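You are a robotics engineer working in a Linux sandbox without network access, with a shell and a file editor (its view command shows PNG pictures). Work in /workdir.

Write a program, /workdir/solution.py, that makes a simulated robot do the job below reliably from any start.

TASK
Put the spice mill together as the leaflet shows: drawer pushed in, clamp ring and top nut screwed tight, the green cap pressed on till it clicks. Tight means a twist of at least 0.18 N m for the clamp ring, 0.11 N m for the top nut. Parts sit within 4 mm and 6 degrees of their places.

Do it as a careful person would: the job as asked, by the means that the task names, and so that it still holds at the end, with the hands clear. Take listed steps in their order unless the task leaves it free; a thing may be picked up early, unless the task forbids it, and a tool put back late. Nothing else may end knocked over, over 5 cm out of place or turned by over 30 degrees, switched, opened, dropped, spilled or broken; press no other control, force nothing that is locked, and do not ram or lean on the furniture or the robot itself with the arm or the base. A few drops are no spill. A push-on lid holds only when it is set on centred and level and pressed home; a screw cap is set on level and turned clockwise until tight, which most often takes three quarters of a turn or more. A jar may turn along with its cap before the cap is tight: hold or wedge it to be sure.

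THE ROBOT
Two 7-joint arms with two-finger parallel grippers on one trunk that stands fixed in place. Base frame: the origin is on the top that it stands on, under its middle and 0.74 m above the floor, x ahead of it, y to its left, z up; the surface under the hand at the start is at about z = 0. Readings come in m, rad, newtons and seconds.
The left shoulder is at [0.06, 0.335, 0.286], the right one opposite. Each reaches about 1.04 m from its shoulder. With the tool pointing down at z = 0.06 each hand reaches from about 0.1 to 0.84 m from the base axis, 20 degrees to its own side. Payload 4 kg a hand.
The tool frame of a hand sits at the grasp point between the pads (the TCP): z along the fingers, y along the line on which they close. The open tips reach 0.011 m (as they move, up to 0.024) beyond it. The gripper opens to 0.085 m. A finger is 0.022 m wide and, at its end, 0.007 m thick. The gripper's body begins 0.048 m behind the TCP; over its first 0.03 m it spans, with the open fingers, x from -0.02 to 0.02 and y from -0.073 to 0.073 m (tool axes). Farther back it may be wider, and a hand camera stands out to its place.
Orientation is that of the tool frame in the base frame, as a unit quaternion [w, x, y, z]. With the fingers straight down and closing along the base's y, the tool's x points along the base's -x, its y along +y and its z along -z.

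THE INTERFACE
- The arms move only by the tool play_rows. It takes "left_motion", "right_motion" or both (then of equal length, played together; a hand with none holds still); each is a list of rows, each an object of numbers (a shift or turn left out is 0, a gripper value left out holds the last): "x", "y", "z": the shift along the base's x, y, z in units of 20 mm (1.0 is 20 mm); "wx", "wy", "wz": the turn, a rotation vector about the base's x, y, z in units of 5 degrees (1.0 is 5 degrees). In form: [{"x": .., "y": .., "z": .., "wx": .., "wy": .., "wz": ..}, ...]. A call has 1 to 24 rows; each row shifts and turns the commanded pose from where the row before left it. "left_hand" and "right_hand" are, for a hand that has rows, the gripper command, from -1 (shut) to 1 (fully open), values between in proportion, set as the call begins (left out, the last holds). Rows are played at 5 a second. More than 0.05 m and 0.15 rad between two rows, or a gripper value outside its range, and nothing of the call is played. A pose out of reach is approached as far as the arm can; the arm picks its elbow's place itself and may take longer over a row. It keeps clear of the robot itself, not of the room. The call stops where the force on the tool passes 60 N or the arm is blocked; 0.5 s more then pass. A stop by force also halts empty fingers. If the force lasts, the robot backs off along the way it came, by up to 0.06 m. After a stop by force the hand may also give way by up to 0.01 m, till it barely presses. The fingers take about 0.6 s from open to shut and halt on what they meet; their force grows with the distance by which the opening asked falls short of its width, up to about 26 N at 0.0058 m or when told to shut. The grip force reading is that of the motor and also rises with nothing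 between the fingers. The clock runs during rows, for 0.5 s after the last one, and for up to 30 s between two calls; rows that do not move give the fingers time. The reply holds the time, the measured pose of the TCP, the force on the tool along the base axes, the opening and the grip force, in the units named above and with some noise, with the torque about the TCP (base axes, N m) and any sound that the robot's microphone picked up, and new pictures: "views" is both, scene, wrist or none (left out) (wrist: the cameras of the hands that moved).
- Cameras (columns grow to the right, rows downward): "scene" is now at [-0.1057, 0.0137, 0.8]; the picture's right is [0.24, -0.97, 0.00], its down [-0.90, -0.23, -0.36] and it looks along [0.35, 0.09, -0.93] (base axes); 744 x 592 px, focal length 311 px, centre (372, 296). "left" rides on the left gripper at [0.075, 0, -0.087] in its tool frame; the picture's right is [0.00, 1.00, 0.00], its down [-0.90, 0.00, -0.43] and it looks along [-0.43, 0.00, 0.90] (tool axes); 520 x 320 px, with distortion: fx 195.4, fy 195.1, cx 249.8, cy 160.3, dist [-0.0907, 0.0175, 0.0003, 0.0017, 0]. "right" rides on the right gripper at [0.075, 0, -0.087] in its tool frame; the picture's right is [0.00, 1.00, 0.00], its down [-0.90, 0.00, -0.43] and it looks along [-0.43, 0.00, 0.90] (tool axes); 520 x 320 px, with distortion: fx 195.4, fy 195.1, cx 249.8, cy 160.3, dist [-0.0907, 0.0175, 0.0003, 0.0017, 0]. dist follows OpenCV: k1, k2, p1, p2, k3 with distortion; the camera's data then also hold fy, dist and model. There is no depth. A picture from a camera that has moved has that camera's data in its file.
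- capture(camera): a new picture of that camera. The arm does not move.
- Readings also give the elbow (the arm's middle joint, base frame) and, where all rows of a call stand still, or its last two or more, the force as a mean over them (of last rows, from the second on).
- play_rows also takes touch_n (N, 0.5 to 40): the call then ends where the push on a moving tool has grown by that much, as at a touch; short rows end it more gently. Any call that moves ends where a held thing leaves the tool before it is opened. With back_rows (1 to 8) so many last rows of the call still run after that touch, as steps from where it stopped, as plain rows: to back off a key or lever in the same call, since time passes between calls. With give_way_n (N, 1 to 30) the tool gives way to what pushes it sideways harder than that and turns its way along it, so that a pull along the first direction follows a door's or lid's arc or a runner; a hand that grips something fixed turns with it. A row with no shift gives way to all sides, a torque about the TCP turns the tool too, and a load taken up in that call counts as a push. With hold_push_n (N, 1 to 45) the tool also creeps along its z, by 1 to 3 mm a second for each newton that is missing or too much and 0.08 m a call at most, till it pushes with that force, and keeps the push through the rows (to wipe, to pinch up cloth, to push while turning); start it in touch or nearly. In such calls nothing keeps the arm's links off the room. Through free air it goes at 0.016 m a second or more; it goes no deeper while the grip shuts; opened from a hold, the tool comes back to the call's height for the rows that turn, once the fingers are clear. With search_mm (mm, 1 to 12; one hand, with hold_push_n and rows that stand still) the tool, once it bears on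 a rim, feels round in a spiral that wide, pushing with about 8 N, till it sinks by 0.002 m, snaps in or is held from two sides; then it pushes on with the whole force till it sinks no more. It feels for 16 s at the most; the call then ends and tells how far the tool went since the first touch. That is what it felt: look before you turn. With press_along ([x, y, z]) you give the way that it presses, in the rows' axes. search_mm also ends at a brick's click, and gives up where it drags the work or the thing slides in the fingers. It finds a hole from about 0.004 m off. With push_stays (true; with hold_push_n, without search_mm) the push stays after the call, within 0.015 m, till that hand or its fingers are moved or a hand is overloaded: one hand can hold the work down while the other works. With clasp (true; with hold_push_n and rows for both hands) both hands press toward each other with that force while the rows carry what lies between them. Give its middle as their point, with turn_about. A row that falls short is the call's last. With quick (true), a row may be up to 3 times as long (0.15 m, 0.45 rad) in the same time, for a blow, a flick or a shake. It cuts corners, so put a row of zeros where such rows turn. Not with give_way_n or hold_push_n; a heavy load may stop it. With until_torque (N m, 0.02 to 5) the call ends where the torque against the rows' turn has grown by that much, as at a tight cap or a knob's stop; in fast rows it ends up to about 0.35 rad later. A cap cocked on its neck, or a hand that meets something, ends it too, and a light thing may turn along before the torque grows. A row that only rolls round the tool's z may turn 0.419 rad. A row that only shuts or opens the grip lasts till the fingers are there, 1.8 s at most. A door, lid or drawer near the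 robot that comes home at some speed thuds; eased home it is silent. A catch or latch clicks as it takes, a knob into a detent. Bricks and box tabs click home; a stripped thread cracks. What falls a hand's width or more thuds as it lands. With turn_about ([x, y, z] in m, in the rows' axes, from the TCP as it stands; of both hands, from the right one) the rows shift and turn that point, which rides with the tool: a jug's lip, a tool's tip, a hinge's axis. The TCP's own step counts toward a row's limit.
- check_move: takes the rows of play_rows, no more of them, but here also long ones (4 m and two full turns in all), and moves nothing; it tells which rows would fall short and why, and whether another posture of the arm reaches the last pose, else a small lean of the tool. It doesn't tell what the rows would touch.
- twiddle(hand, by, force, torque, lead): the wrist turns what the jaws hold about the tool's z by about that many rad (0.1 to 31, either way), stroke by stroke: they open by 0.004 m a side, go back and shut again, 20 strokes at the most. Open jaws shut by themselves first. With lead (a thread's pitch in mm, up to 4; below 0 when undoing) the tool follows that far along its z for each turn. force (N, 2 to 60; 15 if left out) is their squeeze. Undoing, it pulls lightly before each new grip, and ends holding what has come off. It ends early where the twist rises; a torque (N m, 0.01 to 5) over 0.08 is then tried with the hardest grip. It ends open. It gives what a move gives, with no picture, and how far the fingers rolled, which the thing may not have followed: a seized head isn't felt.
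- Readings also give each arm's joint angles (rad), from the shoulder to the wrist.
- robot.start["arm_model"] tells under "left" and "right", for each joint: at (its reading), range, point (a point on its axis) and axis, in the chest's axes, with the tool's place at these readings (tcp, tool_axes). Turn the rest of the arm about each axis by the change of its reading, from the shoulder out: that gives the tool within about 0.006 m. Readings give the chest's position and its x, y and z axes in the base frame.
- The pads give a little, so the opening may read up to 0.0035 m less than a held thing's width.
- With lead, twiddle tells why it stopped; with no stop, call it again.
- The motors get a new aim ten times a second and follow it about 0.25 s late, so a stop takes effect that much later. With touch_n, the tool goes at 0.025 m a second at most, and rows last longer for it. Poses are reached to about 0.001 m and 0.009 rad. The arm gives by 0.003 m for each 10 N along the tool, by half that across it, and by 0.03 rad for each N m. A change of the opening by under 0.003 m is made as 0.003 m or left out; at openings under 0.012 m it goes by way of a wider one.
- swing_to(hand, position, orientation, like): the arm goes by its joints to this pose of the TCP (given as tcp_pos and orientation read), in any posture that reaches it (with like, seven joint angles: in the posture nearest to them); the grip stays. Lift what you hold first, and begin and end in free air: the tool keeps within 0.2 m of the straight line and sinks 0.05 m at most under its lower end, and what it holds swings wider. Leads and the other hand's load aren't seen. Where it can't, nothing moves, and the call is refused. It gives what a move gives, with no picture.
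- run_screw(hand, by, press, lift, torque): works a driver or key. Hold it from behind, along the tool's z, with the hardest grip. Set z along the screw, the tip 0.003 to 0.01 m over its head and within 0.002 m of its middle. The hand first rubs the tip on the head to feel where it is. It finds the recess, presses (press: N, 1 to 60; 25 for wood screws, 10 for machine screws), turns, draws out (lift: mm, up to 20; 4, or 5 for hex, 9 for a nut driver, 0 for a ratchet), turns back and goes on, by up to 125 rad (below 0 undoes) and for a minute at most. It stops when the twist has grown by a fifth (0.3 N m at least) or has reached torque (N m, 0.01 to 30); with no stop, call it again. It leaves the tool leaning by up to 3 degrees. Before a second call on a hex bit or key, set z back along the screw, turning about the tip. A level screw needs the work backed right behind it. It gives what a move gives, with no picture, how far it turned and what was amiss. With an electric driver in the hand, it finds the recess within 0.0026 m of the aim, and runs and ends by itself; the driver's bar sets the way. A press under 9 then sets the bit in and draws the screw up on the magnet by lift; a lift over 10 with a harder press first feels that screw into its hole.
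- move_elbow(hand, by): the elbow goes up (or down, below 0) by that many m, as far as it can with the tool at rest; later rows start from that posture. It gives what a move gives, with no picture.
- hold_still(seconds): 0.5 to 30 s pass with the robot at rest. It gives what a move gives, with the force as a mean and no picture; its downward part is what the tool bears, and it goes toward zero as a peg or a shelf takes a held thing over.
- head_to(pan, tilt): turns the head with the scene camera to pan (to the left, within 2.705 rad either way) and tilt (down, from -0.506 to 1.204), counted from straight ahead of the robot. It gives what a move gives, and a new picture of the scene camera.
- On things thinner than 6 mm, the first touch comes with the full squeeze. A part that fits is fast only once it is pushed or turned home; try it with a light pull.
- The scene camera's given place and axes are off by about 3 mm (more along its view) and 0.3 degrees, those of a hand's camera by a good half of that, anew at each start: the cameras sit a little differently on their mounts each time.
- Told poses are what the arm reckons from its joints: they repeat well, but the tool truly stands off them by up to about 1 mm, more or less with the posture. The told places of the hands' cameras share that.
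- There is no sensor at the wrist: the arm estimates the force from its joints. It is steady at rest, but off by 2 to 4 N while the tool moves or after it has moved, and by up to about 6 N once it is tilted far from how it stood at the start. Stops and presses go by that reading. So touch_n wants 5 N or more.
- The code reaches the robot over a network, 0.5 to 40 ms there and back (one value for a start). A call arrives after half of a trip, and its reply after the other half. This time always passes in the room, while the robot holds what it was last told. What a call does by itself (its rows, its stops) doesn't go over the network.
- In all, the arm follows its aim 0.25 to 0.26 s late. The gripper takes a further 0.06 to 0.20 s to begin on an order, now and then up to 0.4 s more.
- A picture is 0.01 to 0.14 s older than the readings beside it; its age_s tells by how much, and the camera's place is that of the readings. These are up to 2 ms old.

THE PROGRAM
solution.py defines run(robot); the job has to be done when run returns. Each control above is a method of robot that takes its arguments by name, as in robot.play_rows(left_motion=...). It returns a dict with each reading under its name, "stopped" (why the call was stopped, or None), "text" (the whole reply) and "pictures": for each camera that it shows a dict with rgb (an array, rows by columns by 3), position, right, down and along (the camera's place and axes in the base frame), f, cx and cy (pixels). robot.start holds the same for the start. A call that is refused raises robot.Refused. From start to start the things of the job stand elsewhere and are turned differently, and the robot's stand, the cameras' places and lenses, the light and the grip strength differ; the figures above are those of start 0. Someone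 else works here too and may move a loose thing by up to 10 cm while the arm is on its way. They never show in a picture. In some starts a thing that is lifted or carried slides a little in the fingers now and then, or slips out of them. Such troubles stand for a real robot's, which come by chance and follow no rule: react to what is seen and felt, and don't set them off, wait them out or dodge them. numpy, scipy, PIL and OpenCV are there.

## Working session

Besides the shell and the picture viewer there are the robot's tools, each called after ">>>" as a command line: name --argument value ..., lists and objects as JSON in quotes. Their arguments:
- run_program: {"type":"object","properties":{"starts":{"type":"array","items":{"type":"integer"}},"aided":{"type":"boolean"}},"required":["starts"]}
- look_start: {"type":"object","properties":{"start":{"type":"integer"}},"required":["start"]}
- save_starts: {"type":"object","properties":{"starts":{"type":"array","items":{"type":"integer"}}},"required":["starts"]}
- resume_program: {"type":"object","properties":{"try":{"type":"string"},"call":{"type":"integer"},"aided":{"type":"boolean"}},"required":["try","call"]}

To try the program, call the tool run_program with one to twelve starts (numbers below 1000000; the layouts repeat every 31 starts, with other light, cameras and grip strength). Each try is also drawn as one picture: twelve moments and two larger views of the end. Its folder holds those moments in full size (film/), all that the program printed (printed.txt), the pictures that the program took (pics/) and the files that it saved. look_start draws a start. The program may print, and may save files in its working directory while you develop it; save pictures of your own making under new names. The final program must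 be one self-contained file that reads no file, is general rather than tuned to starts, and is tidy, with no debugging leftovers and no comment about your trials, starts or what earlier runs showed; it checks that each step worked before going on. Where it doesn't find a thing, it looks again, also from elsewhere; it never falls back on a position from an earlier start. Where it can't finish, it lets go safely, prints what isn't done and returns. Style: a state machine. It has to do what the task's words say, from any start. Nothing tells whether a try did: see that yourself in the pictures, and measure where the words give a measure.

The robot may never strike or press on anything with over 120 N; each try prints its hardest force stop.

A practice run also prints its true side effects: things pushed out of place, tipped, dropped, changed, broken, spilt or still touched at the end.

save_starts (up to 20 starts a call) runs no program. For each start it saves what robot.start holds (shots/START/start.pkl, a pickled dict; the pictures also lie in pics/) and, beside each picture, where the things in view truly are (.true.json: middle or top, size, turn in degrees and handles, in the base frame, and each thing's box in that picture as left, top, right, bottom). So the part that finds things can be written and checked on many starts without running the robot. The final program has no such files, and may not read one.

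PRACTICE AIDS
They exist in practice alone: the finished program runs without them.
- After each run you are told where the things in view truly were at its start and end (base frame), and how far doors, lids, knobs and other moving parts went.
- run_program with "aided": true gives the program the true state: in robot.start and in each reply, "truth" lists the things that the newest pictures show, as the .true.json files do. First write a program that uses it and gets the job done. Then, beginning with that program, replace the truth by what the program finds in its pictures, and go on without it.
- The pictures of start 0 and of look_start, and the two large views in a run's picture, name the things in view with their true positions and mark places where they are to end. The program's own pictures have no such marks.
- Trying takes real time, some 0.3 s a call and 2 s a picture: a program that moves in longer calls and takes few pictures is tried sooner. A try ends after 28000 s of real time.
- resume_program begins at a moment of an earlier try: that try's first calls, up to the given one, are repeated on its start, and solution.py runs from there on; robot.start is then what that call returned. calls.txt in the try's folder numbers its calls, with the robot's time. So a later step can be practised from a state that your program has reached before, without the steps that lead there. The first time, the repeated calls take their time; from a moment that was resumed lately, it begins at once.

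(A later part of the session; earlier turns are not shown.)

View /workdir/pics/a.png

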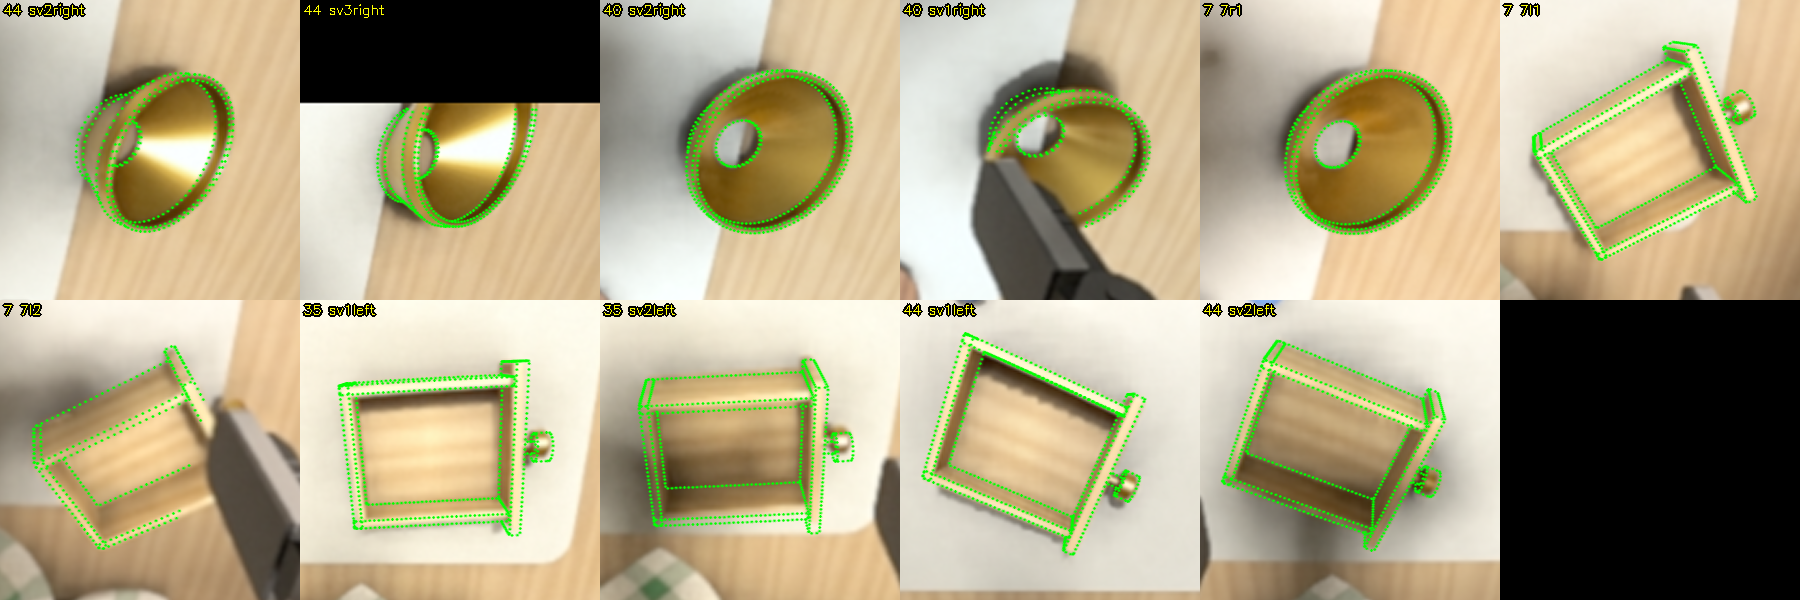

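```bash
cd /workdir; ls; ls src; wc -l src/* *.py; cat src/a_geom.py src/b_parts.py
```

```text
bak
both
dbg.py
dev.py
dv1.py
ex.py
ex1.py
ex2.py
ex3.py
ex4.py
ex5.py
ex6.py
exlib.py
fake.py
fitdim.py
kin0.py
lib0.py
mk
pics
runs
shots
show.py
solution.py
src
start0
sv.py
t.py
t2.py
t3.py
tab.py
v1.py
vis0.py
a_geom.py
b_parts.py
c_view.py
e_arm.py
f_plan.py
g_find.py
h_skills.py
   250 src/a_geom.py
   116 src/b_parts.py
   226 src/c_view.py
   207 src/e_arm.py
   311 src/f_plan.py
   218 src/g_find.py
   187 src/h_skills.py
    60 dbg.py
    30 dev.py
    16 dv1.py
    26 ex.py
    12 ex1.py
    13 ex2.py
    29 ex3.py
    46 ex4.py
    47 ex5.py
    25 ex6.py
   152 exlib.py
    15 fake.py
    52 fitdim.py
    28 kin0.py
    41 lib0.py
    13 show.py
  1494 solution.py
    32 sv.py
    25 t.py
    12 t2.py
    18 t3.py
    10 tab.py
    11 v1.py
    44 vis0.py
  3766 total
import functools
import itertools
from dataclasses import dataclass
from enum import Enum, auto

import cv2
import numpy as np
from scipy import ndimage
from scipy.spatial.transform import Rotation

# ----------------------------------------------------------------------------
# Geometry
# ----------------------------------------------------------------------------

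MM = 1e-3
EX, EY, EZ = np.eye(3)


def unit(v):
    v = np.asarray(v, float)
    return v / (np.linalg.norm(v, axis=-1, keepdims=True) + 1e-12)


def turn(vector):
    return Rotation.from_rotvec(np.array(vector, float)).as_matrix()


def about(axis, degrees):
    return turn(unit(axis) * np.radians(degrees))


def turn_between(start, end):
    """The rotation vector that takes one orientation to another."""
    return Rotation.from_matrix(end @ start.T).as_rotvec()


def angle(a, b):
    return float(np.degrees(np.arccos(np.clip(unit(a) @ unit(b), -1, 1))))


def wrap(degrees, period=360.0):
    return (degrees + period / 2) % period - period / 2


def heading(degrees):
    return about(EZ, degrees) @ EX


def bearing(v):
    return float(np.degrees(np.arctan2(v[1], v[0])))


def frame(z, x):
    """The orientation with this z axis whose x axis lies nearest to x."""
    z = unit(z)
    x = np.asarray(x, float) - z * (z @ x)
    if np.linalg.norm(x) < 1e-6:
        return frame(z, np.roll(z, 1) + [0.1, 0.2, 0.3])
    x = unit(x)
    return np.column_stack([x, np.cross(z, x), z])


def swung(a, b):
    """The shortest rotation that takes direction a to direction b."""
    return turn(unit(np.cross(a, b)) * np.radians(angle(a, b)))


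def level(v):
    return np.asarray(v) * [1, 1, 0]


def length(v):
    return float(np.linalg.norm(v))


class Pose:
    """A place and an orientation; `a @ b` chains poses, `a(points)` maps points."""

    def __init__(self, p=(0, 0, 0), R=None):
        self.p = np.array(p, float)
        self.R = np.eye(3) if R is None else np.array(R, float)

    def __matmul__(self, other):
        return Pose(self(other.p), self.R @ other.R)

    def __call__(self, points):
        return np.asarray(points) @ self.R.T + self.p

    @property
    def inv(self):
        return Pose(-self.p @ self.R, self.R.T)

    @property
    def z(self):
        return self.R[:, 2]

    @property
    def yaw(self):
        return bearing(self.R[:, 0])

    @property
    def tilt(self):
        return angle(self.z, EZ)

    def shifted(self, shift):
        return Pose(self.p + shift, self.R)

    def turned(self, rotation, pivot):
        return Pose(rotation @ (self.p - pivot) + pivot, rotation @ self.R)


# ----------------------------------------------------------------------------
# Solids and the edges that a camera sees of them (sizes are given in mm)
# ----------------------------------------------------------------------------


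def along_line(a, b, spacing):
    n = max(1, int(round(np.linalg.norm(b - a) / spacing)))
    points = a + np.outer((np.arange(n) + 0.5) / n, b - a)
    return points, np.tile(unit(b - a), (n, 1))


class Block:
    def __init__(self, xs, ys, zs):
        self.span = np.sort(np.array([xs, ys, zs], float)) * MM
        self.middle = self.span.mean(1)
        self.half = self.span[:, 1] - self.middle
        self.corners = np.array(list(itertools.product(*self.span)))
        self.lines = [(self.corners[i], self.corners[i | bit])
                      for bit in (1, 2, 4) for i in range(8) if not i & bit]

    def distance(self, points):
        d = np.abs(points - self.middle) - self.half
        return np.maximum(np.maximum(d[..., 0], d[..., 1]), d[..., 2])

    def creases(self, spacing):
        return [along_line(a, b, spacing) for a, b in self.lines]

    def contours(self, eye, spacing):
        return []


class Lathe:
    """A turned solid, from its anticlockwise outline of (radius, height)."""

    CELL = 0.25 * MM

    def __init__(self, outline, at=(0, 0, 0), axis=EZ):
        self.outline = np.array(outline, float) * MM
        self.pose = Pose(np.array(at) * MM, frame(axis, EX))
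        self.back = self.pose.inv
        self.origin = np.array([0, self.outline[:, 1].min() - 4 * MM])
        cells = (self.outline - self.origin) / self.CELL
        size = cells.max(0).astype(int) + 17
        filled = np.zeros(size[::-1], np.uint8)
        cv2.fillPoly(filled, [np.round(cells).astype(np.int32)], 1)
        self.field = self.CELL * (ndimage.distance_transform_edt(1 - filled)
                                  - np.maximum(ndimage.distance_transform_edt(filled) - 1, 0))

    def distance(self, points):
        local = self.back(points)
        r = np.hypot(local[..., 0], local[..., 1]) / self.CELL
        z = (local[..., 2] - self.origin[1]) / self.CELL
        j = np.clip(r + 0.5, 0, self.field.shape[1] - 1).astype(int)
        i = np.clip(z + 0.5, 0, self.field.shape[0] - 1).astype(int)
        return self.field[i, j] + self.CELL * np.maximum(np.hypot(r - j, z - i) - 1, 0)

    def creases(self, spacing):
        rings = []
        for r, z in self.outline[self.outline[:, 0] > 0]:
            a = np.linspace(0, 2 * np.pi, max(6, int(2 * np.pi * r / spacing)), endpoint=False)
            c, s = np.cos(a), np.sin(a)
            rings.append((self.pose(np.column_stack([r * c, r * s, z + 0 * a])),
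                          np.column_stack([-s, c, 0 * a]) @ self.pose.R.T))
        return rings

    def contours(self, eye, spacing):
        eye = self.back(eye)
        far, towards = np.hypot(eye[0], eye[1]) + 1e-9, np.arctan2(eye[1], eye[0])
        lines = []
        for (r0, z0), (r1, z1) in zip(self.outline, np.roll(self.outline, -1, 0)):
            if z1 - z0 < 1.5 * MM:
                continue
            cosine = (r0 + (r1 - r0) / (z1 - z0) * (eye[2] - z0)) / far
            if abs(cosine) < 1:
                for a in towards + np.arccos(cosine) * np.array([-1, 1]):
                    ends = self.pose([[r * np.cos(a), r * np.sin(a), z] for r, z in ((r0, z0), (r1, z1))])
                    lines.append(along_line(*ends, spacing))
        return lines


class Shape:
    """A rigid thing made of solids."""

    def __init__(self, *solids):
        self.solids = solids
        self.crease_cache = {}
        self.points = self.creases(4 * MM)[0]
        self.low, self.high = self.points.min(0), self.points.max(0)
        self.middle = (self.low + self.high) / 2
        self.radius = float(np.linalg.norm(self.points - self.middle, axis=1).max())

    def distance(self, points):
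        return np.min([solid.distance(points) for solid in self.solids], axis=0)

    def gap(self, points, most):
        """The least distance to these points, as far as it is under `most`."""
        near = points[((points > self.low - most) & (points < self.high + most)).all(1)]
        return min(most, self.distance(near).min()) if len(near) else most

    def creases(self, spacing):
        if spacing not in self.crease_cache:
            pieces = [piece for solid in self.solids for piece in solid.creases(spacing)]
            self.crease_cache[spacing] = [np.vstack(part) for part in zip(*pieces)]
        return self.crease_cache[spacing]

    def hides(self, points, eye):
        """Which points, in its own frame, this thing covers as seen from the eye."""
        rays = unit(eye - points)
        nearest = np.einsum('ij,ij->i', self.middle - points, rays)
        miss = np.linalg.norm(points + rays * nearest[:, None] - self.middle, axis=1)
        gone = np.maximum(nearest - self.radius, 0.6 * MM)
        hidden = np.zeros(len(points), bool)
        live = np.flatnonzero(miss < self.radius)
        steps = np.arange(8)
        stride = np.full(len(points), 0.5 * MM)
        while len(live):
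            t = gone[live, None] + stride[live, None] * steps
            depth = self.distance(points[live, None] + t[..., None] * rays[live, None])
            hidden[live] = (depth < -0.2 * MM).any(1)
            gone[live] = t[:, -1] + np.maximum(depth[:, -1], stride[live])
            stride[live] = np.minimum(stride[live] * 2, 3 * MM)
            live = live[~hidden[live] & (gone[live] < nearest[live] + self.radius)]
        return hidden

    def edges(self, eye, spacing):
        """Points and tangents, in its own frame, of the edges in sight from the eye."""
        spacing = 2.0 ** (round(2 * np.log2(spacing)) / 2)
        pieces = [self.creases(spacing)] + [c for s in self.solids for c in s.contours(eye, spacing)]
        points, tangents = (np.vstack(part) for part in zip(*pieces))
        seen = ~self.hides(points, eye)
        return points[seen], tangents[seen]


def gap_between(shape, pose, other, other_pose, most):
    relation = other_pose.inv @ pose
    middle = relation(shape.middle)
    if length(middle - np.clip(middle, other.low, other.high)) > shape.radius + most:
        return most
    return min(other.gap(relation(shape.points), most), shape.gap(relation.inv(other.points), most))


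# ----------------------------------------------------------------------------
# The mill's parts, each with its origin under its axis
# ----------------------------------------------------------------------------


def ring(bore, radius, height):
    return Shape(Lathe([(bore, 0), (radius, 0), (radius, height), (bore, height)]))


BOX = Shape(Block((-64, 64), (-64, 64), (0, 8)), Block((-60, 60), (-60, 60), (52, 66)),
            Block((-54, -43.5), (-54, 54), (8, 52)), Block((43.5, 54), (-54, 54), (8, 52)),
            Block((-54, 54), (44, 54), (8, 52)),
            Lathe([(18.8, 66), (21.7, 66), (21.7, 82), (18.8, 82)]))
DRAWER = Shape(Block((-49, 49), (-40, -33.6), (0, 40)), Block((-36.5, 36.5), (-33.6, 55.7), (0, 4)),
               Block((-41.2, -36.5), (-33.6, 60.5), (0, 36)), Block((36.5, 41.2), (-33.6, 60.5), (0, 36)),
               Block((-41.2, 41.2), (55.7, 60.5), (0, 36)),
               Lathe([(0, 0), (3.5, 0), (3.5, 10.5), (8.4, 10.5), (8.4, 19.5), (0, 19.5)], (0, -40, 21), -EY))
BURR = ring(14.2, 17.6, 22)
CLAMP = Shape(Lathe([(23, 0), (27, 0), (27, 16), (15, 16), (15, 12), (23, 12)]))
SPINDLE = Shape(Lathe([(0, 0), (2.8, 0), (2.8, 10), (11.5, 10), (11.5, 14), (7, 32), (5.5, 32), (5.5, 104),
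                       (3.9, 104), (3.9, 117), (3, 117), (3, 131), (0, 131)]))
HOPPER = Shape(Lathe([(28, 0), (30.6, 0), (30.6, 6.5), (47, 37.5), (47, 46), (44.2, 46), (44.2, 37),
                      (15.3, 7.7), (15.3, 6), (28, 6)]))
LID = Shape(Lathe([(5.9, 0), (43, 0), (43, 6), (48, 6), (48, 10), (14, 10), (14, 24), (5.9, 24)]))
WASHER = ring(6.4, 11.8, 8)
CRANK = Shape(Lathe([(4.1, 0), (11.1, 0), (11.1, 11), (4.1, 11)]), Block((8, 55), (-7.1, 7.1), (0, 5.2)),
              Lathe([(0, 0), (11, 0), (11, 10), (3.4, 10), (3.4, 45.5), (0, 45.5)], (62, 0, 0)))
COLLAR = ring(3.9, 9.9, 8)
NUT = Shape(Lathe([(3, 0), (13.6, 0), (13.6, 15), (11.5, 17), (0, 17), (0, 12), (3, 12)]))
KNOB = ring(4.2, 12.9, 26)
CAP = Shape(Lathe([(3.3, 0), (7.9, 0), (7.9, 10), (5, 13), (0, 13), (0, 9), (3.3, 9)]))
PIN = np.array([62, 0, 0]) * MM
HOLDER = ring(9, 15, 20)
BOARD = Shape(Block((-140, 140), (-420, 420), (0, 12)))
BOARD_TOP = BOARD.high[2]
LEAFLET = Shape(Block((-3, 0), (-210, 210), (0, 300)))
SPINDLE_IN_HOLDER = Shape(*SPINDLE.solids, *HOLDER.solids)


@dataclass(frozen=True)
class Colour:
    """Against the board's white: the logs of red over green and of green over blue, and how much darker."""
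    red: float = 0.02
    yellow: float = 0.0
    dark: float = 0.0


WALNUT, BRASS = Colour(0.27, 0.16), Colour(0.24, 0.68)


@dataclass(frozen=True)
class Handle:
    """A stretch of a part that the pads can take, between two heights (mm).

    It is round, or with `wall` a wall whose faces look that way (degrees).
    """
    width: float
    low: float
    high: float
    at: tuple = (0, 0)
    wall: float = None

    def point(self, height):
        return np.array([*self.at, height]) * MM


@dataclass(eq=False)
class Part:
    """A part of the mill: `seat` is its place in the box's frame (mm), `tumbles` the tilts it may fall into."""
    name: str
    shape: Shape
    colour: Colour
    handles: list
    seat: tuple = (0, 0, 0)
    tumbles: tuple = ()
    round: bool = True
    spare_handles: int = 0
    pose: Pose = None
    fitted: bool = False

    @property
    def reversible(self):
        return self.tumbles == (90,)

    @property
    def middle(self):
        return self.pose(self.shape.middle)

    @property
    def fitting_handles(self):
        return self.handles[:len(self.handles) - self.spare_handles]


def mill_parts():
    """The parts in the leaflet's order."""
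    rim = [Handle(2.8, 38, 46, tuple(45.6 * heading(a)[:2]), a) for a in range(0, 360, 15)]
    walls = [Handle(6.4, 31, 40, (0, -36.8), 90), Handle(4.7, 20, 36, (0, 58.1), 90),
             Handle(4.7, 20, 36, (38.8, 5), 0), Handle(4.7, 20, 36, (-38.8, 5), 0)]
    hub_and_pin = [Handle(22.5, 1.5, 11, wall=90), Handle(7, 22, 46, (62, 0))]
    return [
        Part('box', BOX, WALNUT, [Handle(45, 68, 82)], round=False),
        Part('drawer', DRAWER, Colour(0.21, 0.38), walls, (0, -20.4, 10), (90, 180, 270), False, spare_handles=3),
        Part('burr ring', BURR, Colour(dark=0.3), [Handle(36, 8, 22)], (0, 0, 66), (90,)),
        Part('clamp ring', CLAMP, Colour(dark=0.6), [Handle(54, 2, 16)], (0, 0, 76), (90, 180)),
        Part('spindle', SPINDLE, Colour(dark=0.2), [Handle(11, 80, 104)], (0, 0, 54), (94,)),
        Part('hopper', HOPPER, Colour(0.33, 1.0), rim, (0, 0, 86), (66, 180)),
        Part('lid', LID, WALNUT, [Handle(28, 12, 24)], (0, 0, 126), (158, 180)),
        Part('thrust washer', WASHER, Colour(-0.3, -0.44), [Handle(24, 1.2, 8)], (0, 0, 150), (90,)),
        Part('crank', CRANK, Colour(0.65, 0.04), hub_and_pin, (0, 0, 158), (95, 265), False, spare_handles=1),
        Part('lock collar', COLLAR, BRASS, [Handle(20, 1.2, 8)], (0, 0, 171), (90,)),
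        Part('top nut', NUT, Colour(dark=1.0), [Handle(28, 1.5, 15)], (0, 0, 179), (90, 180)),
        Part('knob', KNOB, Colour(0.16, 0.3), [Handle(26, 8, 26)], (62, 0, 169), (90,)),
        Part('cap', CAP, Colour(-0.44, 0.42), [Handle(16, 1.5, 10)], (62, 0, 196), (90, 135, 180)),
    ]
```

```bash
cd /workdir; cat src/c_view.py src/e_arm.py
```

```text
# ----------------------------------------------------------------------------
# Pictures and fitting shapes to them
# ----------------------------------------------------------------------------

INDEPENDENT_EDGES = 60
GAMMA = 2.2


class View:
    """A picture with its camera's pose, and the things known to be in its way."""

    def __init__(self, picture, camera=None):
        self.light = cv2.GaussianBlur(np.asarray(picture['rgb'], np.float32) ** GAMMA, (0, 0), 0.6)
        self.rgb = self.light ** (1 / GAMMA)
        self.size = np.array(self.rgb.shape[1::-1])
        self.camera = camera or told_camera(picture)
        self.focal = np.array([picture['f'], picture.get('fy', picture['f'])])
        self.centre = np.array([picture['cx'], picture['cy']])
        self.dist = np.asarray(picture.get('dist', np.zeros(5)), float)
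        self.clear = np.ones(self.rgb.shape[:2], bool)
        self.screens = []
        self.tool = None
        self.white = np.full(3, 200.0)
        self.likenesses = {}

    def pixels(self, points):
        local = (np.asarray(points) - self.camera.p) @ self.camera.R
        depth = np.maximum(local[..., 2], 1e-4)
        x, y = np.clip(local[..., 0] / depth, -3, 3), np.clip(local[..., 1] / depth, -3, 3)
        k1, k2, p1, p2, k3 = self.dist
        r2 = x * x + y * y
        scale = 1 + r2 * (k1 + r2 * (k2 + r2 * k3))
        bent = np.stack([x * scale + 2 * p1 * x * y + p2 * (r2 + 2 * x * x),
                         y * scale + p1 * (r2 + 2 * y * y) + 2 * p2 * x * y], -1)
        return bent * self.focal + self.centre

    def covered(self, bodies):
        """The pixels that these convex bodies, each given by its corners, cover."""
        covered = np.zeros(self.clear.shape, np.uint8)
        for corners in bodies:
            cv2.fillConvexPoly(covered, cv2.convexHull(np.round(self.pixels(corners)).astype(np.int32)), 1)
        return cv2.dilate(covered, np.ones((3, 3), np.uint8)) > 0

    def mask(self, bodies):
        self.clear &= ~self.covered(bodies)

    def shows(self, uv, border=2):
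        inside = ((uv >= border) & (uv <= self.size - 1 - border)).all(-1)
        return inside & self.lookup(self.clear, uv)

    def lookup(self, image, uv):
        cell = np.clip(uv + 0.5, 0, self.size - 1).astype(int)
        return image[cell[..., 1], cell[..., 0]]

    @staticmethod
    def sample(image, uv):
        uv = np.asarray(uv, np.float32)
        return cv2.remap(image, uv[..., 0], uv[..., 1], cv2.INTER_LINEAR, borderMode=cv2.BORDER_REPLICATE)

    def metres_per_pixel(self, point):
        return float(np.linalg.norm(point - self.camera.p) / self.focal[0])

    def unscreened(self, points):
        free = np.ones(len(points), bool)
        for shape, pose in self.screens:
            back = pose.inv
            free &= ~shape.hides(back(points), back(self.camera.p))
        return free

    def edges(self, shape, pose, pitch=2.5):
        """The shape's edges that this picture should show, about `pitch` pixels apart."""
        middle = pose(shape.middle)
        spacing = max(pitch * self.metres_per_pixel(middle), shape.radius / 30)
        points, tangents = shape.edges(pose.inv(self.camera.p), spacing)
        placed = pose(points)
        keep = self.shows(self.pixels(placed)) & self.unscreened(placed)
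        return points[keep], tangents[keep]

    def normals(self, points, tangents):
        uv = self.pixels(points)
        run = unit(self.pixels(points + 0.1 * MM * tangents) - uv)
        return uv, np.column_stack([-run[:, 1], run[:, 0]])

    def nearest_edges(self, uv, normals, reach):
        """For each pixel, how far along its normal the likeliest edge lies, and how clear it is."""
        offsets = np.arange(-np.ceil(2 * reach) - 1.5, np.ceil(2 * reach) + 1.6, 0.5)
        line = uv[:, None] + offsets[:, None] * normals[:, None]
        side = np.column_stack([normals[:, 1], -normals[:, 0]])[:, None]
        light = sum(self.sample(self.light, line + k * side) for k in (-1, 0, 1)) / 3
        tone = light ** (1 / GAMMA)
        slope = np.linalg.norm(light[:, 2:] - light[:, :-2], axis=2)
        contrast = np.linalg.norm(tone[:, 2:] - tone[:, :-2], axis=2) / (tone[:, 1:-1].mean(2) + 40)
        before, here, after = slope[:, :-2], slope[:, 1:-1], slope[:, 2:]
        clarity = contrast[:, 1:-1] ** 2 / (contrast[:, 1:-1] ** 2 + 0.06 ** 2)
        clarity *= (here >= before) & (here > after)
        places = offsets[2:-2] + 0.25 * (after - before) / np.maximum(2 * here - before - after, 1e-6)
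        best = np.argmax(clarity * np.exp(-0.5 * (offsets[2:-2] / reach) ** 2), axis=1)
        rows = np.arange(len(uv))
        return np.where(clarity[rows, best] > 0, places[rows, best], 0), clarity[rows, best]

    def directions(self):
        """The gradients as doubled angles, with a length of nearly 1 on a clear edge."""
        gx, gy = (cv2.Sobel(self.rgb, cv2.CV_32F, *d, scale=1 / 8) for d in ((1, 0), (0, 1)))
        xx, yy, xy = (gx * gx).sum(2), (gy * gy).sum(2), (gx * gy).sum(2)
        return np.dstack([xx - yy, 2 * xy]) / (xx + yy + (0.05 * (self.rgb.mean(2) + 25)) ** 2)[..., None]

    def agreement(self, uv, normals):
        """How well the picture's gradients line up with these normals, from -1 to 1."""
        found = self.lookup(self.directions, uv)
        nx, ny = normals[..., 0], normals[..., 1]
        return found[..., 0] * (nx * nx - ny * ny) + found[..., 1] * 2 * nx * ny

    def matches(self, colour):
        """For each pixel, how like this colour it is, from 0 to 1."""
        tone = np.log((self.rgb + 8) / (self.white + 8))
        chroma, wanted = tone[..., :2] - tone[..., 1:], np.array([colour.red, colour.yellow])
        strength = np.clip(chroma @ wanted / (wanted @ wanted), 0.6, 1.5)
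        leeway = 0.04 + 0.12 * length(wanted) + 0.05 * np.clip(-tone[..., 1], 0, 1.5)
        like = np.exp(-0.5 * (np.linalg.norm(chroma - strength[..., None] * wanted, axis=2) / leeway) ** 2)
        return (like * np.clip(-tone[..., 1] / colour.dark, 0, 1) ** 2 if colour.dark else like).astype(np.float32)

    def likeness(self, colour):
        """For each pixel, how much of this colour there is within two pixels of it; any colour will do for None."""
        if colour not in self.likenesses:
            like = cv2.medianBlur(self.matches(colour), 3) if colour else np.ones(self.clear.shape, np.float32)
            self.likenesses[colour] = cv2.dilate(like, cv2.getStructuringElement(cv2.MORPH_ELLIPSE, (5, 5)))
        return self.likenesses[colour]

    def nearness(self, uv):
        """For each pixel, how near it is to one of these, from 0 to 1."""
        blank = np.ones(self.clear.shape, np.uint8)
        blank[tuple(np.round(uv[self.shows(uv)]).astype(int).T[::-1])] = 0
        return np.exp(-0.5 * (np.minimum(cv2.distanceTransform(blank, cv2.DIST_L2, 3), 9) / 1.8) ** 2)


def told_camera(picture):
    axes = np.column_stack([picture['right'], picture['down'], picture['along']])
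    return Pose(picture['position'], Rotation.from_matrix(axes).as_matrix())


def freedom(shift, degrees, axes=None):
    """How far a fit may stray: mm along and degrees about each of these axes."""
    axes = np.eye(3) if axes is None else axes
    spread = np.concatenate([np.broadcast_to(shift, 3) * MM, np.radians(np.broadcast_to(degrees, 3))])
    return np.kron(np.eye(2), axes.T) / spread[:, None]


@dataclass
class Fit:
    pose: Pose
    support: float = 0.0
    samples: int = 0


def fit_shape(shape, guess, views, prior, reaches=(3, 2, 1.2, 0.8), carriers=None):
    """Pulls a shape's edges onto those in the views, held back by the prior.

    With carriers, the pose is counted from each view's own carrier (the hand that holds the thing).
    """
    pose, support, count = guess, 0.0, 0
    carriers = carriers or [Pose()] * len(views)
    for stage, reach in enumerate(reaches):
        if stage % 2 == 0:
            edges = [view.edges(shape, carrier @ pose) for view, carrier in zip(views, carriers)]
        middle = pose(shape.middle)
        rows, gaps, weights, shares = [], [], [], []
        for view, carrier, (points, tangents) in zip(views, carriers, edges):
            if len(points) < 4:
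                continue
            placed = carrier(pose(points))
            uv, normals = view.normals(placed, tangents @ (carrier.R @ pose.R).T)
            gap, clarity = view.nearest_edges(uv, normals, reach)
            pull = np.column_stack([((view.pixels(placed + 0.1 * MM * axis) - uv) * normals).sum(1)
                                    for axis in carrier.R.T]) / (0.1 * MM)
            rows.append(np.hstack([pull, np.cross(pose(points) - middle, pull)]))
            gaps.append(gap)
            weights.append(clarity)
            shares.append(np.full(len(gap), min(1, INDEPENDENT_EDGES / len(gap))))
        if not rows:
            return Fit(guess)
        rows, gaps, weights = np.vstack(rows), np.concatenate(gaps), np.concatenate(weights)
        strayed = np.concatenate([middle - guess(shape.middle), turn_between(guess.R, pose.R)])
        step = np.zeros(6)
        for _ in range(4):
            trust = np.concatenate(shares) * weights / (1 + ((gaps - rows @ step) / (0.6 * reach)) ** 2) ** 2
            step = np.linalg.solve(rows.T @ (rows * trust[:, None]) + prior.T @ prior,
                                   rows.T @ (trust * gaps) - prior.T @ prior @ strayed)
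        pose = pose.turned(turn(step[3:]), middle).shifted(step[:3])
        support, count = float(np.mean(weights * np.exp(-0.5 * ((gaps - rows @ step) / 0.7) ** 2))), len(gaps)
    return Fit(pose, support, count)


def grid(step, *reaches):
    """Shifts (m) on a grid of this step that reaches so many mm either way along each axis."""
    return np.array(list(itertools.product(*(np.arange(-(r // step), r // step + 0.5) * step for r in reaches)))) * MM


def sweep(shape, views, pose, shifts, colour=None):
    """How well the pictures' edges agree with a shape's at each of these shifts from a pose."""
    middle = pose(shape.middle)
    total, count = 0.0, 1e-9
    for view in views:
        spacing = max(3 * view.metres_per_pixel(middle), shape.radius / 12)
        points, tangents = shape.edges(pose.inv(view.camera.p), spacing)
        placed = pose(points)
        normals = view.normals(placed, tangents @ pose.R.T)[1]
        uv = view.pixels(placed + shifts[:, None])
        seen = view.shows(uv) & view.unscreened(placed)
        weight = seen * view.lookup(view.likeness(colour), uv)
        total = total + (view.agreement(uv, normals) * weight).sum(1)
        count = count + 0.7 * seen.sum(1) + 0.4 * len(points)
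    return total / count


def find_shape(shape, view, poses, shifts, prior, carrier=Pose(), tries=4):
    """Sweeps a shape over all these poses and shifts, and gives the best fit from the likeliest of them."""
    scores = np.array([sweep(shape, [view], carrier @ pose, shifts @ carrier.R.T) for pose in poses])
    fits = []
    for _ in range(tries):
        i, j = np.unravel_index(np.argmax(scores), scores.shape)
        fits.append(fit_shape(shape, poses[i].shifted(shifts[j]), [view], prior, (2, 1.5, 1.2, 0.8), [carrier]))
        scores[max(0, i - 1):i + 2, np.linalg.norm(shifts - shifts[j], axis=1) < 2.5 * MM] = -np.inf
    return max(fits, key=lambda fit: fit.support * fit.samples / (fit.samples + 15))


# ----------------------------------------------------------------------------
# The arms
# ----------------------------------------------------------------------------

UPPER_ARM, FOREARM, WRIST_TO_TCP = 0.421, 0.314, 0.3095
WIDEST = 0.085
MOUNT = Pose([0.075, 0, -0.087], frame([-0.43, 0, 0.9], EY))


def tip_reach(opening):
    """How far the fingertips stand beyond the TCP at this opening."""
    return np.sqrt(0.05715 ** 2 - (opening / 2 - 0.0055) ** 2) - 0.0326


@functools.lru_cache(maxsize=None)
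def gripper_shape(millimetres):
    half, tip = millimetres / 2, tip_reach(millimetres * MM) / MM
    blocks = [Block((-22, 22), (-38, 38), (-90, -56)), Block((-42, 42), (-42, 42), (-330, -92)),
              Block((42, 92), (-16, 16), (-112, -73))]
    for side in (1, -1):
        blocks += [Block((-11, 11), (side * half, side * (half + 7)), (tip - 37.5, tip)),
                   Block((-9, 9), (side * (half + 7), side * (half + 14)), (tip - 38, tip - 5)),
                   Block((-20, 20), (side * (half / 2 + 5), side * (half + 31)), (-50, tip - 38)),
                   Block((-20, 20), (side * 8, side * max(half + 31, 62)), (-92, -50))]
    return Shape(*blocks)


def gripper(opening):
    """The hand with its wrist and camera, in the tool's frame."""
    return gripper_shape(int(round(min(opening, WIDEST) / MM)))


class Hand:
    """One arm: its latest readings, the pose that it was told, and what it can reach."""

    def __init__(self, name, start):
        self.name = name
        self.side = 1 if name == 'left' else -1
        self.shoulder = np.add(start['arm_model'][name]['point'][1], start['chest position'])
        self.mount = MOUNT
        self.load = None
        self.read(start)
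        self.aim, self.sure = self.pose, True

    def read(self, reply):
        w, x, y, z = reply[self.name + '_orientation']
        self.pose = Pose(reply[self.name + '_tcp_pos'], Rotation.from_quat([x, y, z, w]).as_matrix())
        self.force = np.array(reply[self.name + '_contact_force'])
        self.moment = np.array(reply[self.name + '_moment'])
        self.opening = reply[self.name + '_opening']
        self.joints = np.array(reply[self.name + '_joint angles'])
        self.elbow = np.array(reply[self.name + '_elbow'])

    def posture(self, p, z):
        """Elbow, wrist and the elbow's axis for a tool at p pointing along z, with the elbow up."""
        wrist = p - WRIST_TO_TCP * z
        span = np.linalg.norm(wrist - self.shoulder)
        out = (wrist - self.shoulder) / span
        hinge = unit(np.cross(EZ, out))
        run = (UPPER_ARM ** 2 - FOREARM ** 2 + span ** 2) / (2 * span)
        rise = np.sqrt(max(UPPER_ARM ** 2 - run ** 2, 0))
        return self.shoulder + run * out + rise * np.cross(out, hinge), wrist, hinge

    def unrolled(self, p, z):
        """The tool's orientation with the wrist in the middle of its roll."""
        elbow, wrist, hinge = self.posture(p, z)
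        y = -swung(wrist - elbow, z) @ hinge
        return np.column_stack([np.cross(y, z), y, z])

    def roll(self, pose):
        return bearing(self.unrolled(pose.p, pose.z).T @ pose.R[:, 0])

    def plain_joints(self, pose):
        """About the joint angles that reach a pose with the elbow up."""
        elbow, wrist, hinge = self.posture(pose.p, pose.z)
        upper, fore = elbow - self.shoulder, wrist - elbow
        return np.radians([-self.side * bearing(wrist - self.shoulder), 90 - bearing([upper @ np.cross(hinge, EZ), upper[2]]),
                           0, angle(upper, fore), 0, angle(fore, pose.z), self.side * self.roll(pose)])

    def strain(self, pose, roll=True):
        """How near a pose is to the arm's limits: 0 is easy, over 1 is out of reach."""
        elbow, wrist, hinge = self.posture(pose.p, pose.z)
        span = np.linalg.norm(wrist - self.shoulder)
        outward = wrist - self.shoulder
        if np.hypot(*outward[:2]) < 0.12 or abs(bearing(outward)) > 125:
            return 2.0
        return max(0.0, (0.30 - span) / 0.047, (span - 0.64) / 0.07,
                   (angle(wrist - elbow, pose.z) - 90) / 20, (abs(self.roll(pose)) - 100) / 42 if roll else 0)

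    def straight(self, start, end, stride=0.045, sweep=0.14):
        """Poses on the straight way from start to end, one for each row."""
        spin = turn_between(start.R, end.R)
        n = int(np.ceil(max(np.linalg.norm(end.p - start.p) / stride, np.linalg.norm(spin) / sweep, 1e-3)))
        return [Pose(start.p + (end.p - start.p) * k / n, turn(spin * k / n) @ start.R) for k in range(1, n + 1)]

    def across(self, start, end):
        """Poses from start to end that go round the shoulder and keep the wrist within its roll."""
        joint = self.side * np.degrees(self.joints[6])
        first = self.roll(start)
        if abs(first) > 145:
            first = joint + wrap(first - joint)
        last = self.roll(end)
        lean = turn_between(np.eye(3), swung(start.z, end.z))
        gaps = [np.hypot(*(pose.p - WRIST_TO_TCP * pose.z - self.shoulder)[:2]) for pose in (start, end)]

        def at(s):
            z = turn(lean * s) @ start.z
            p = start.p + (end.p - start.p) * s
            outward = (p - WRIST_TO_TCP * z - self.shoulder) * [1, 1, 0]
            p = p + unit(outward) * max(0.0, min(*gaps, 0.27) - np.linalg.norm(outward))
            return Pose(p, self.unrolled(p, z) @ about(EZ, first + (last - first) * s))

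        for n in itertools.count(len(self.straight(start, end))):
            way = [start] + [at(k / n) for k in range(1, n + 1)]
            if all(np.linalg.norm(b.p - a.p) < 0.048 and np.linalg.norm(turn_between(a.R, b.R)) < 0.147
                   for a, b in zip(way, way[1:])):
                return way[1:]


class Rig:
    """The robot's two arms and its cameras."""

    def __init__(self, robot):
        self.robot = robot
        self.left, self.right = self.hands = Hand('left', robot.start), Hand('right', robot.start)
        self.reply = robot.start

    def other(self, hand):
        return self.right if hand is self.left else self.left

    def take(self, reply):
        self.reply = reply
        for hand in self.hands:
            hand.read(reply)
        return reply

    def play(self, ways, grips=None, **options):
        """Takes each hand through its list of poses; gives the reason if it was stopped."""
        count = max(len(way) for way in ways.values())
        for first in range(0, count, 24):
            call = dict(options)
            for hand, way in ways.items():
                rows = []
                for k in range(first, min(first + 24, count)):
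                    pose = way[min(k, len(way) - 1)]
                    step = np.concatenate([(pose.p - hand.aim.p) / 0.02,
                                           turn_between(hand.aim.R, pose.R) / np.radians(5)])
                    rows.append(dict(zip(('x', 'y', 'z', 'wx', 'wy', 'wz'), np.round(step, 6).tolist())))
                    hand.aim = pose
                call[hand.name + '_motion'] = rows
                if grips and grips.get(hand) is not None and first == 0:
                    call[hand.name + '_hand'] = float(np.clip(2 * grips[hand] / WIDEST - 1, -1, 1))
            reply = self.take(self.robot.play_rows(**call))
            stopped = reply['stopped'] or ('a pose was out of reach' if 'out of reach' in reply['text'] else None)
            yielding = 'hold_push_n' in options or 'give_way_n' in options
            for hand in ways:
                if stopped or yielding:
                    hand.aim, hand.sure = hand.pose, False
            if stopped:
                return stopped
        return None

    def move(self, hand, pose, grip=None, stride=0.045, sweep=0.14, **options):
        return self.play({hand: hand.straight(hand.aim, pose, stride, sweep)}, {hand: grip}, **options)

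    def touch(self, hand, goal, force, stride=0.005):
        """Goes straight toward the goal till the push grows by this force; gives the reason of any other stop."""
        start, way = hand.aim, unit(goal.p - hand.aim.p)
        stopped = self.move(hand, goal, stride=stride, touch_n=force)
        if stopped and 'as much as was asked' in stopped:
            hand.aim = Pose(start.p + way * (way @ (hand.pose.p - start.p)), goal.R)
            return None
        return stopped

    def swing(self, hand, pose):
        x, y, z, w = Rotation.from_matrix(pose.R).as_quat()
        reply = self.take(self.robot.swing_to(hand=hand.name, position=pose.p.tolist(), orientation=[w, x, y, z],
                                              like=hand.plain_joints(pose).tolist()))
        hand.aim, hand.sure = (hand.pose, False) if reply['stopped'] else (pose, True)
        return reply['stopped']

    def twiddle(self, hand, **options):
        reply = self.take(self.robot.twiddle(hand=hand.name, **options))
        hand.aim, hand.sure = hand.pose, False
        return reply

    def grip(self, hand, opening):
        return self.play({hand: [hand.aim]}, {hand: opening})

    def look(self, *hands):
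        """A picture from each hand's camera, with the hand's own fingers masked."""
        reply = self.take(self.robot.play_rows(**{hand.name + '_motion': [{}] for hand in hands}, views='wrist'))
        views = []
        for hand in hands:
            picture = reply['pictures'][hand.name]
            tool = Pose(hand.pose.p, told_camera(picture).R @ MOUNT.R.T)
            view = View(picture, tool @ hand.mount)
            view.tool = tool
            view.mask([tool(block.corners) for block in gripper(hand.opening).solids if block.span[2, 1] > -0.065])
            views.append(view)
        return views

    def overview(self, pan):
        """A picture from the head's camera, turned by so many degrees."""
        return View(self.take(self.robot.head_to(pan=float(np.radians(pan)), tilt=1.2))['pictures']['scene'])
```

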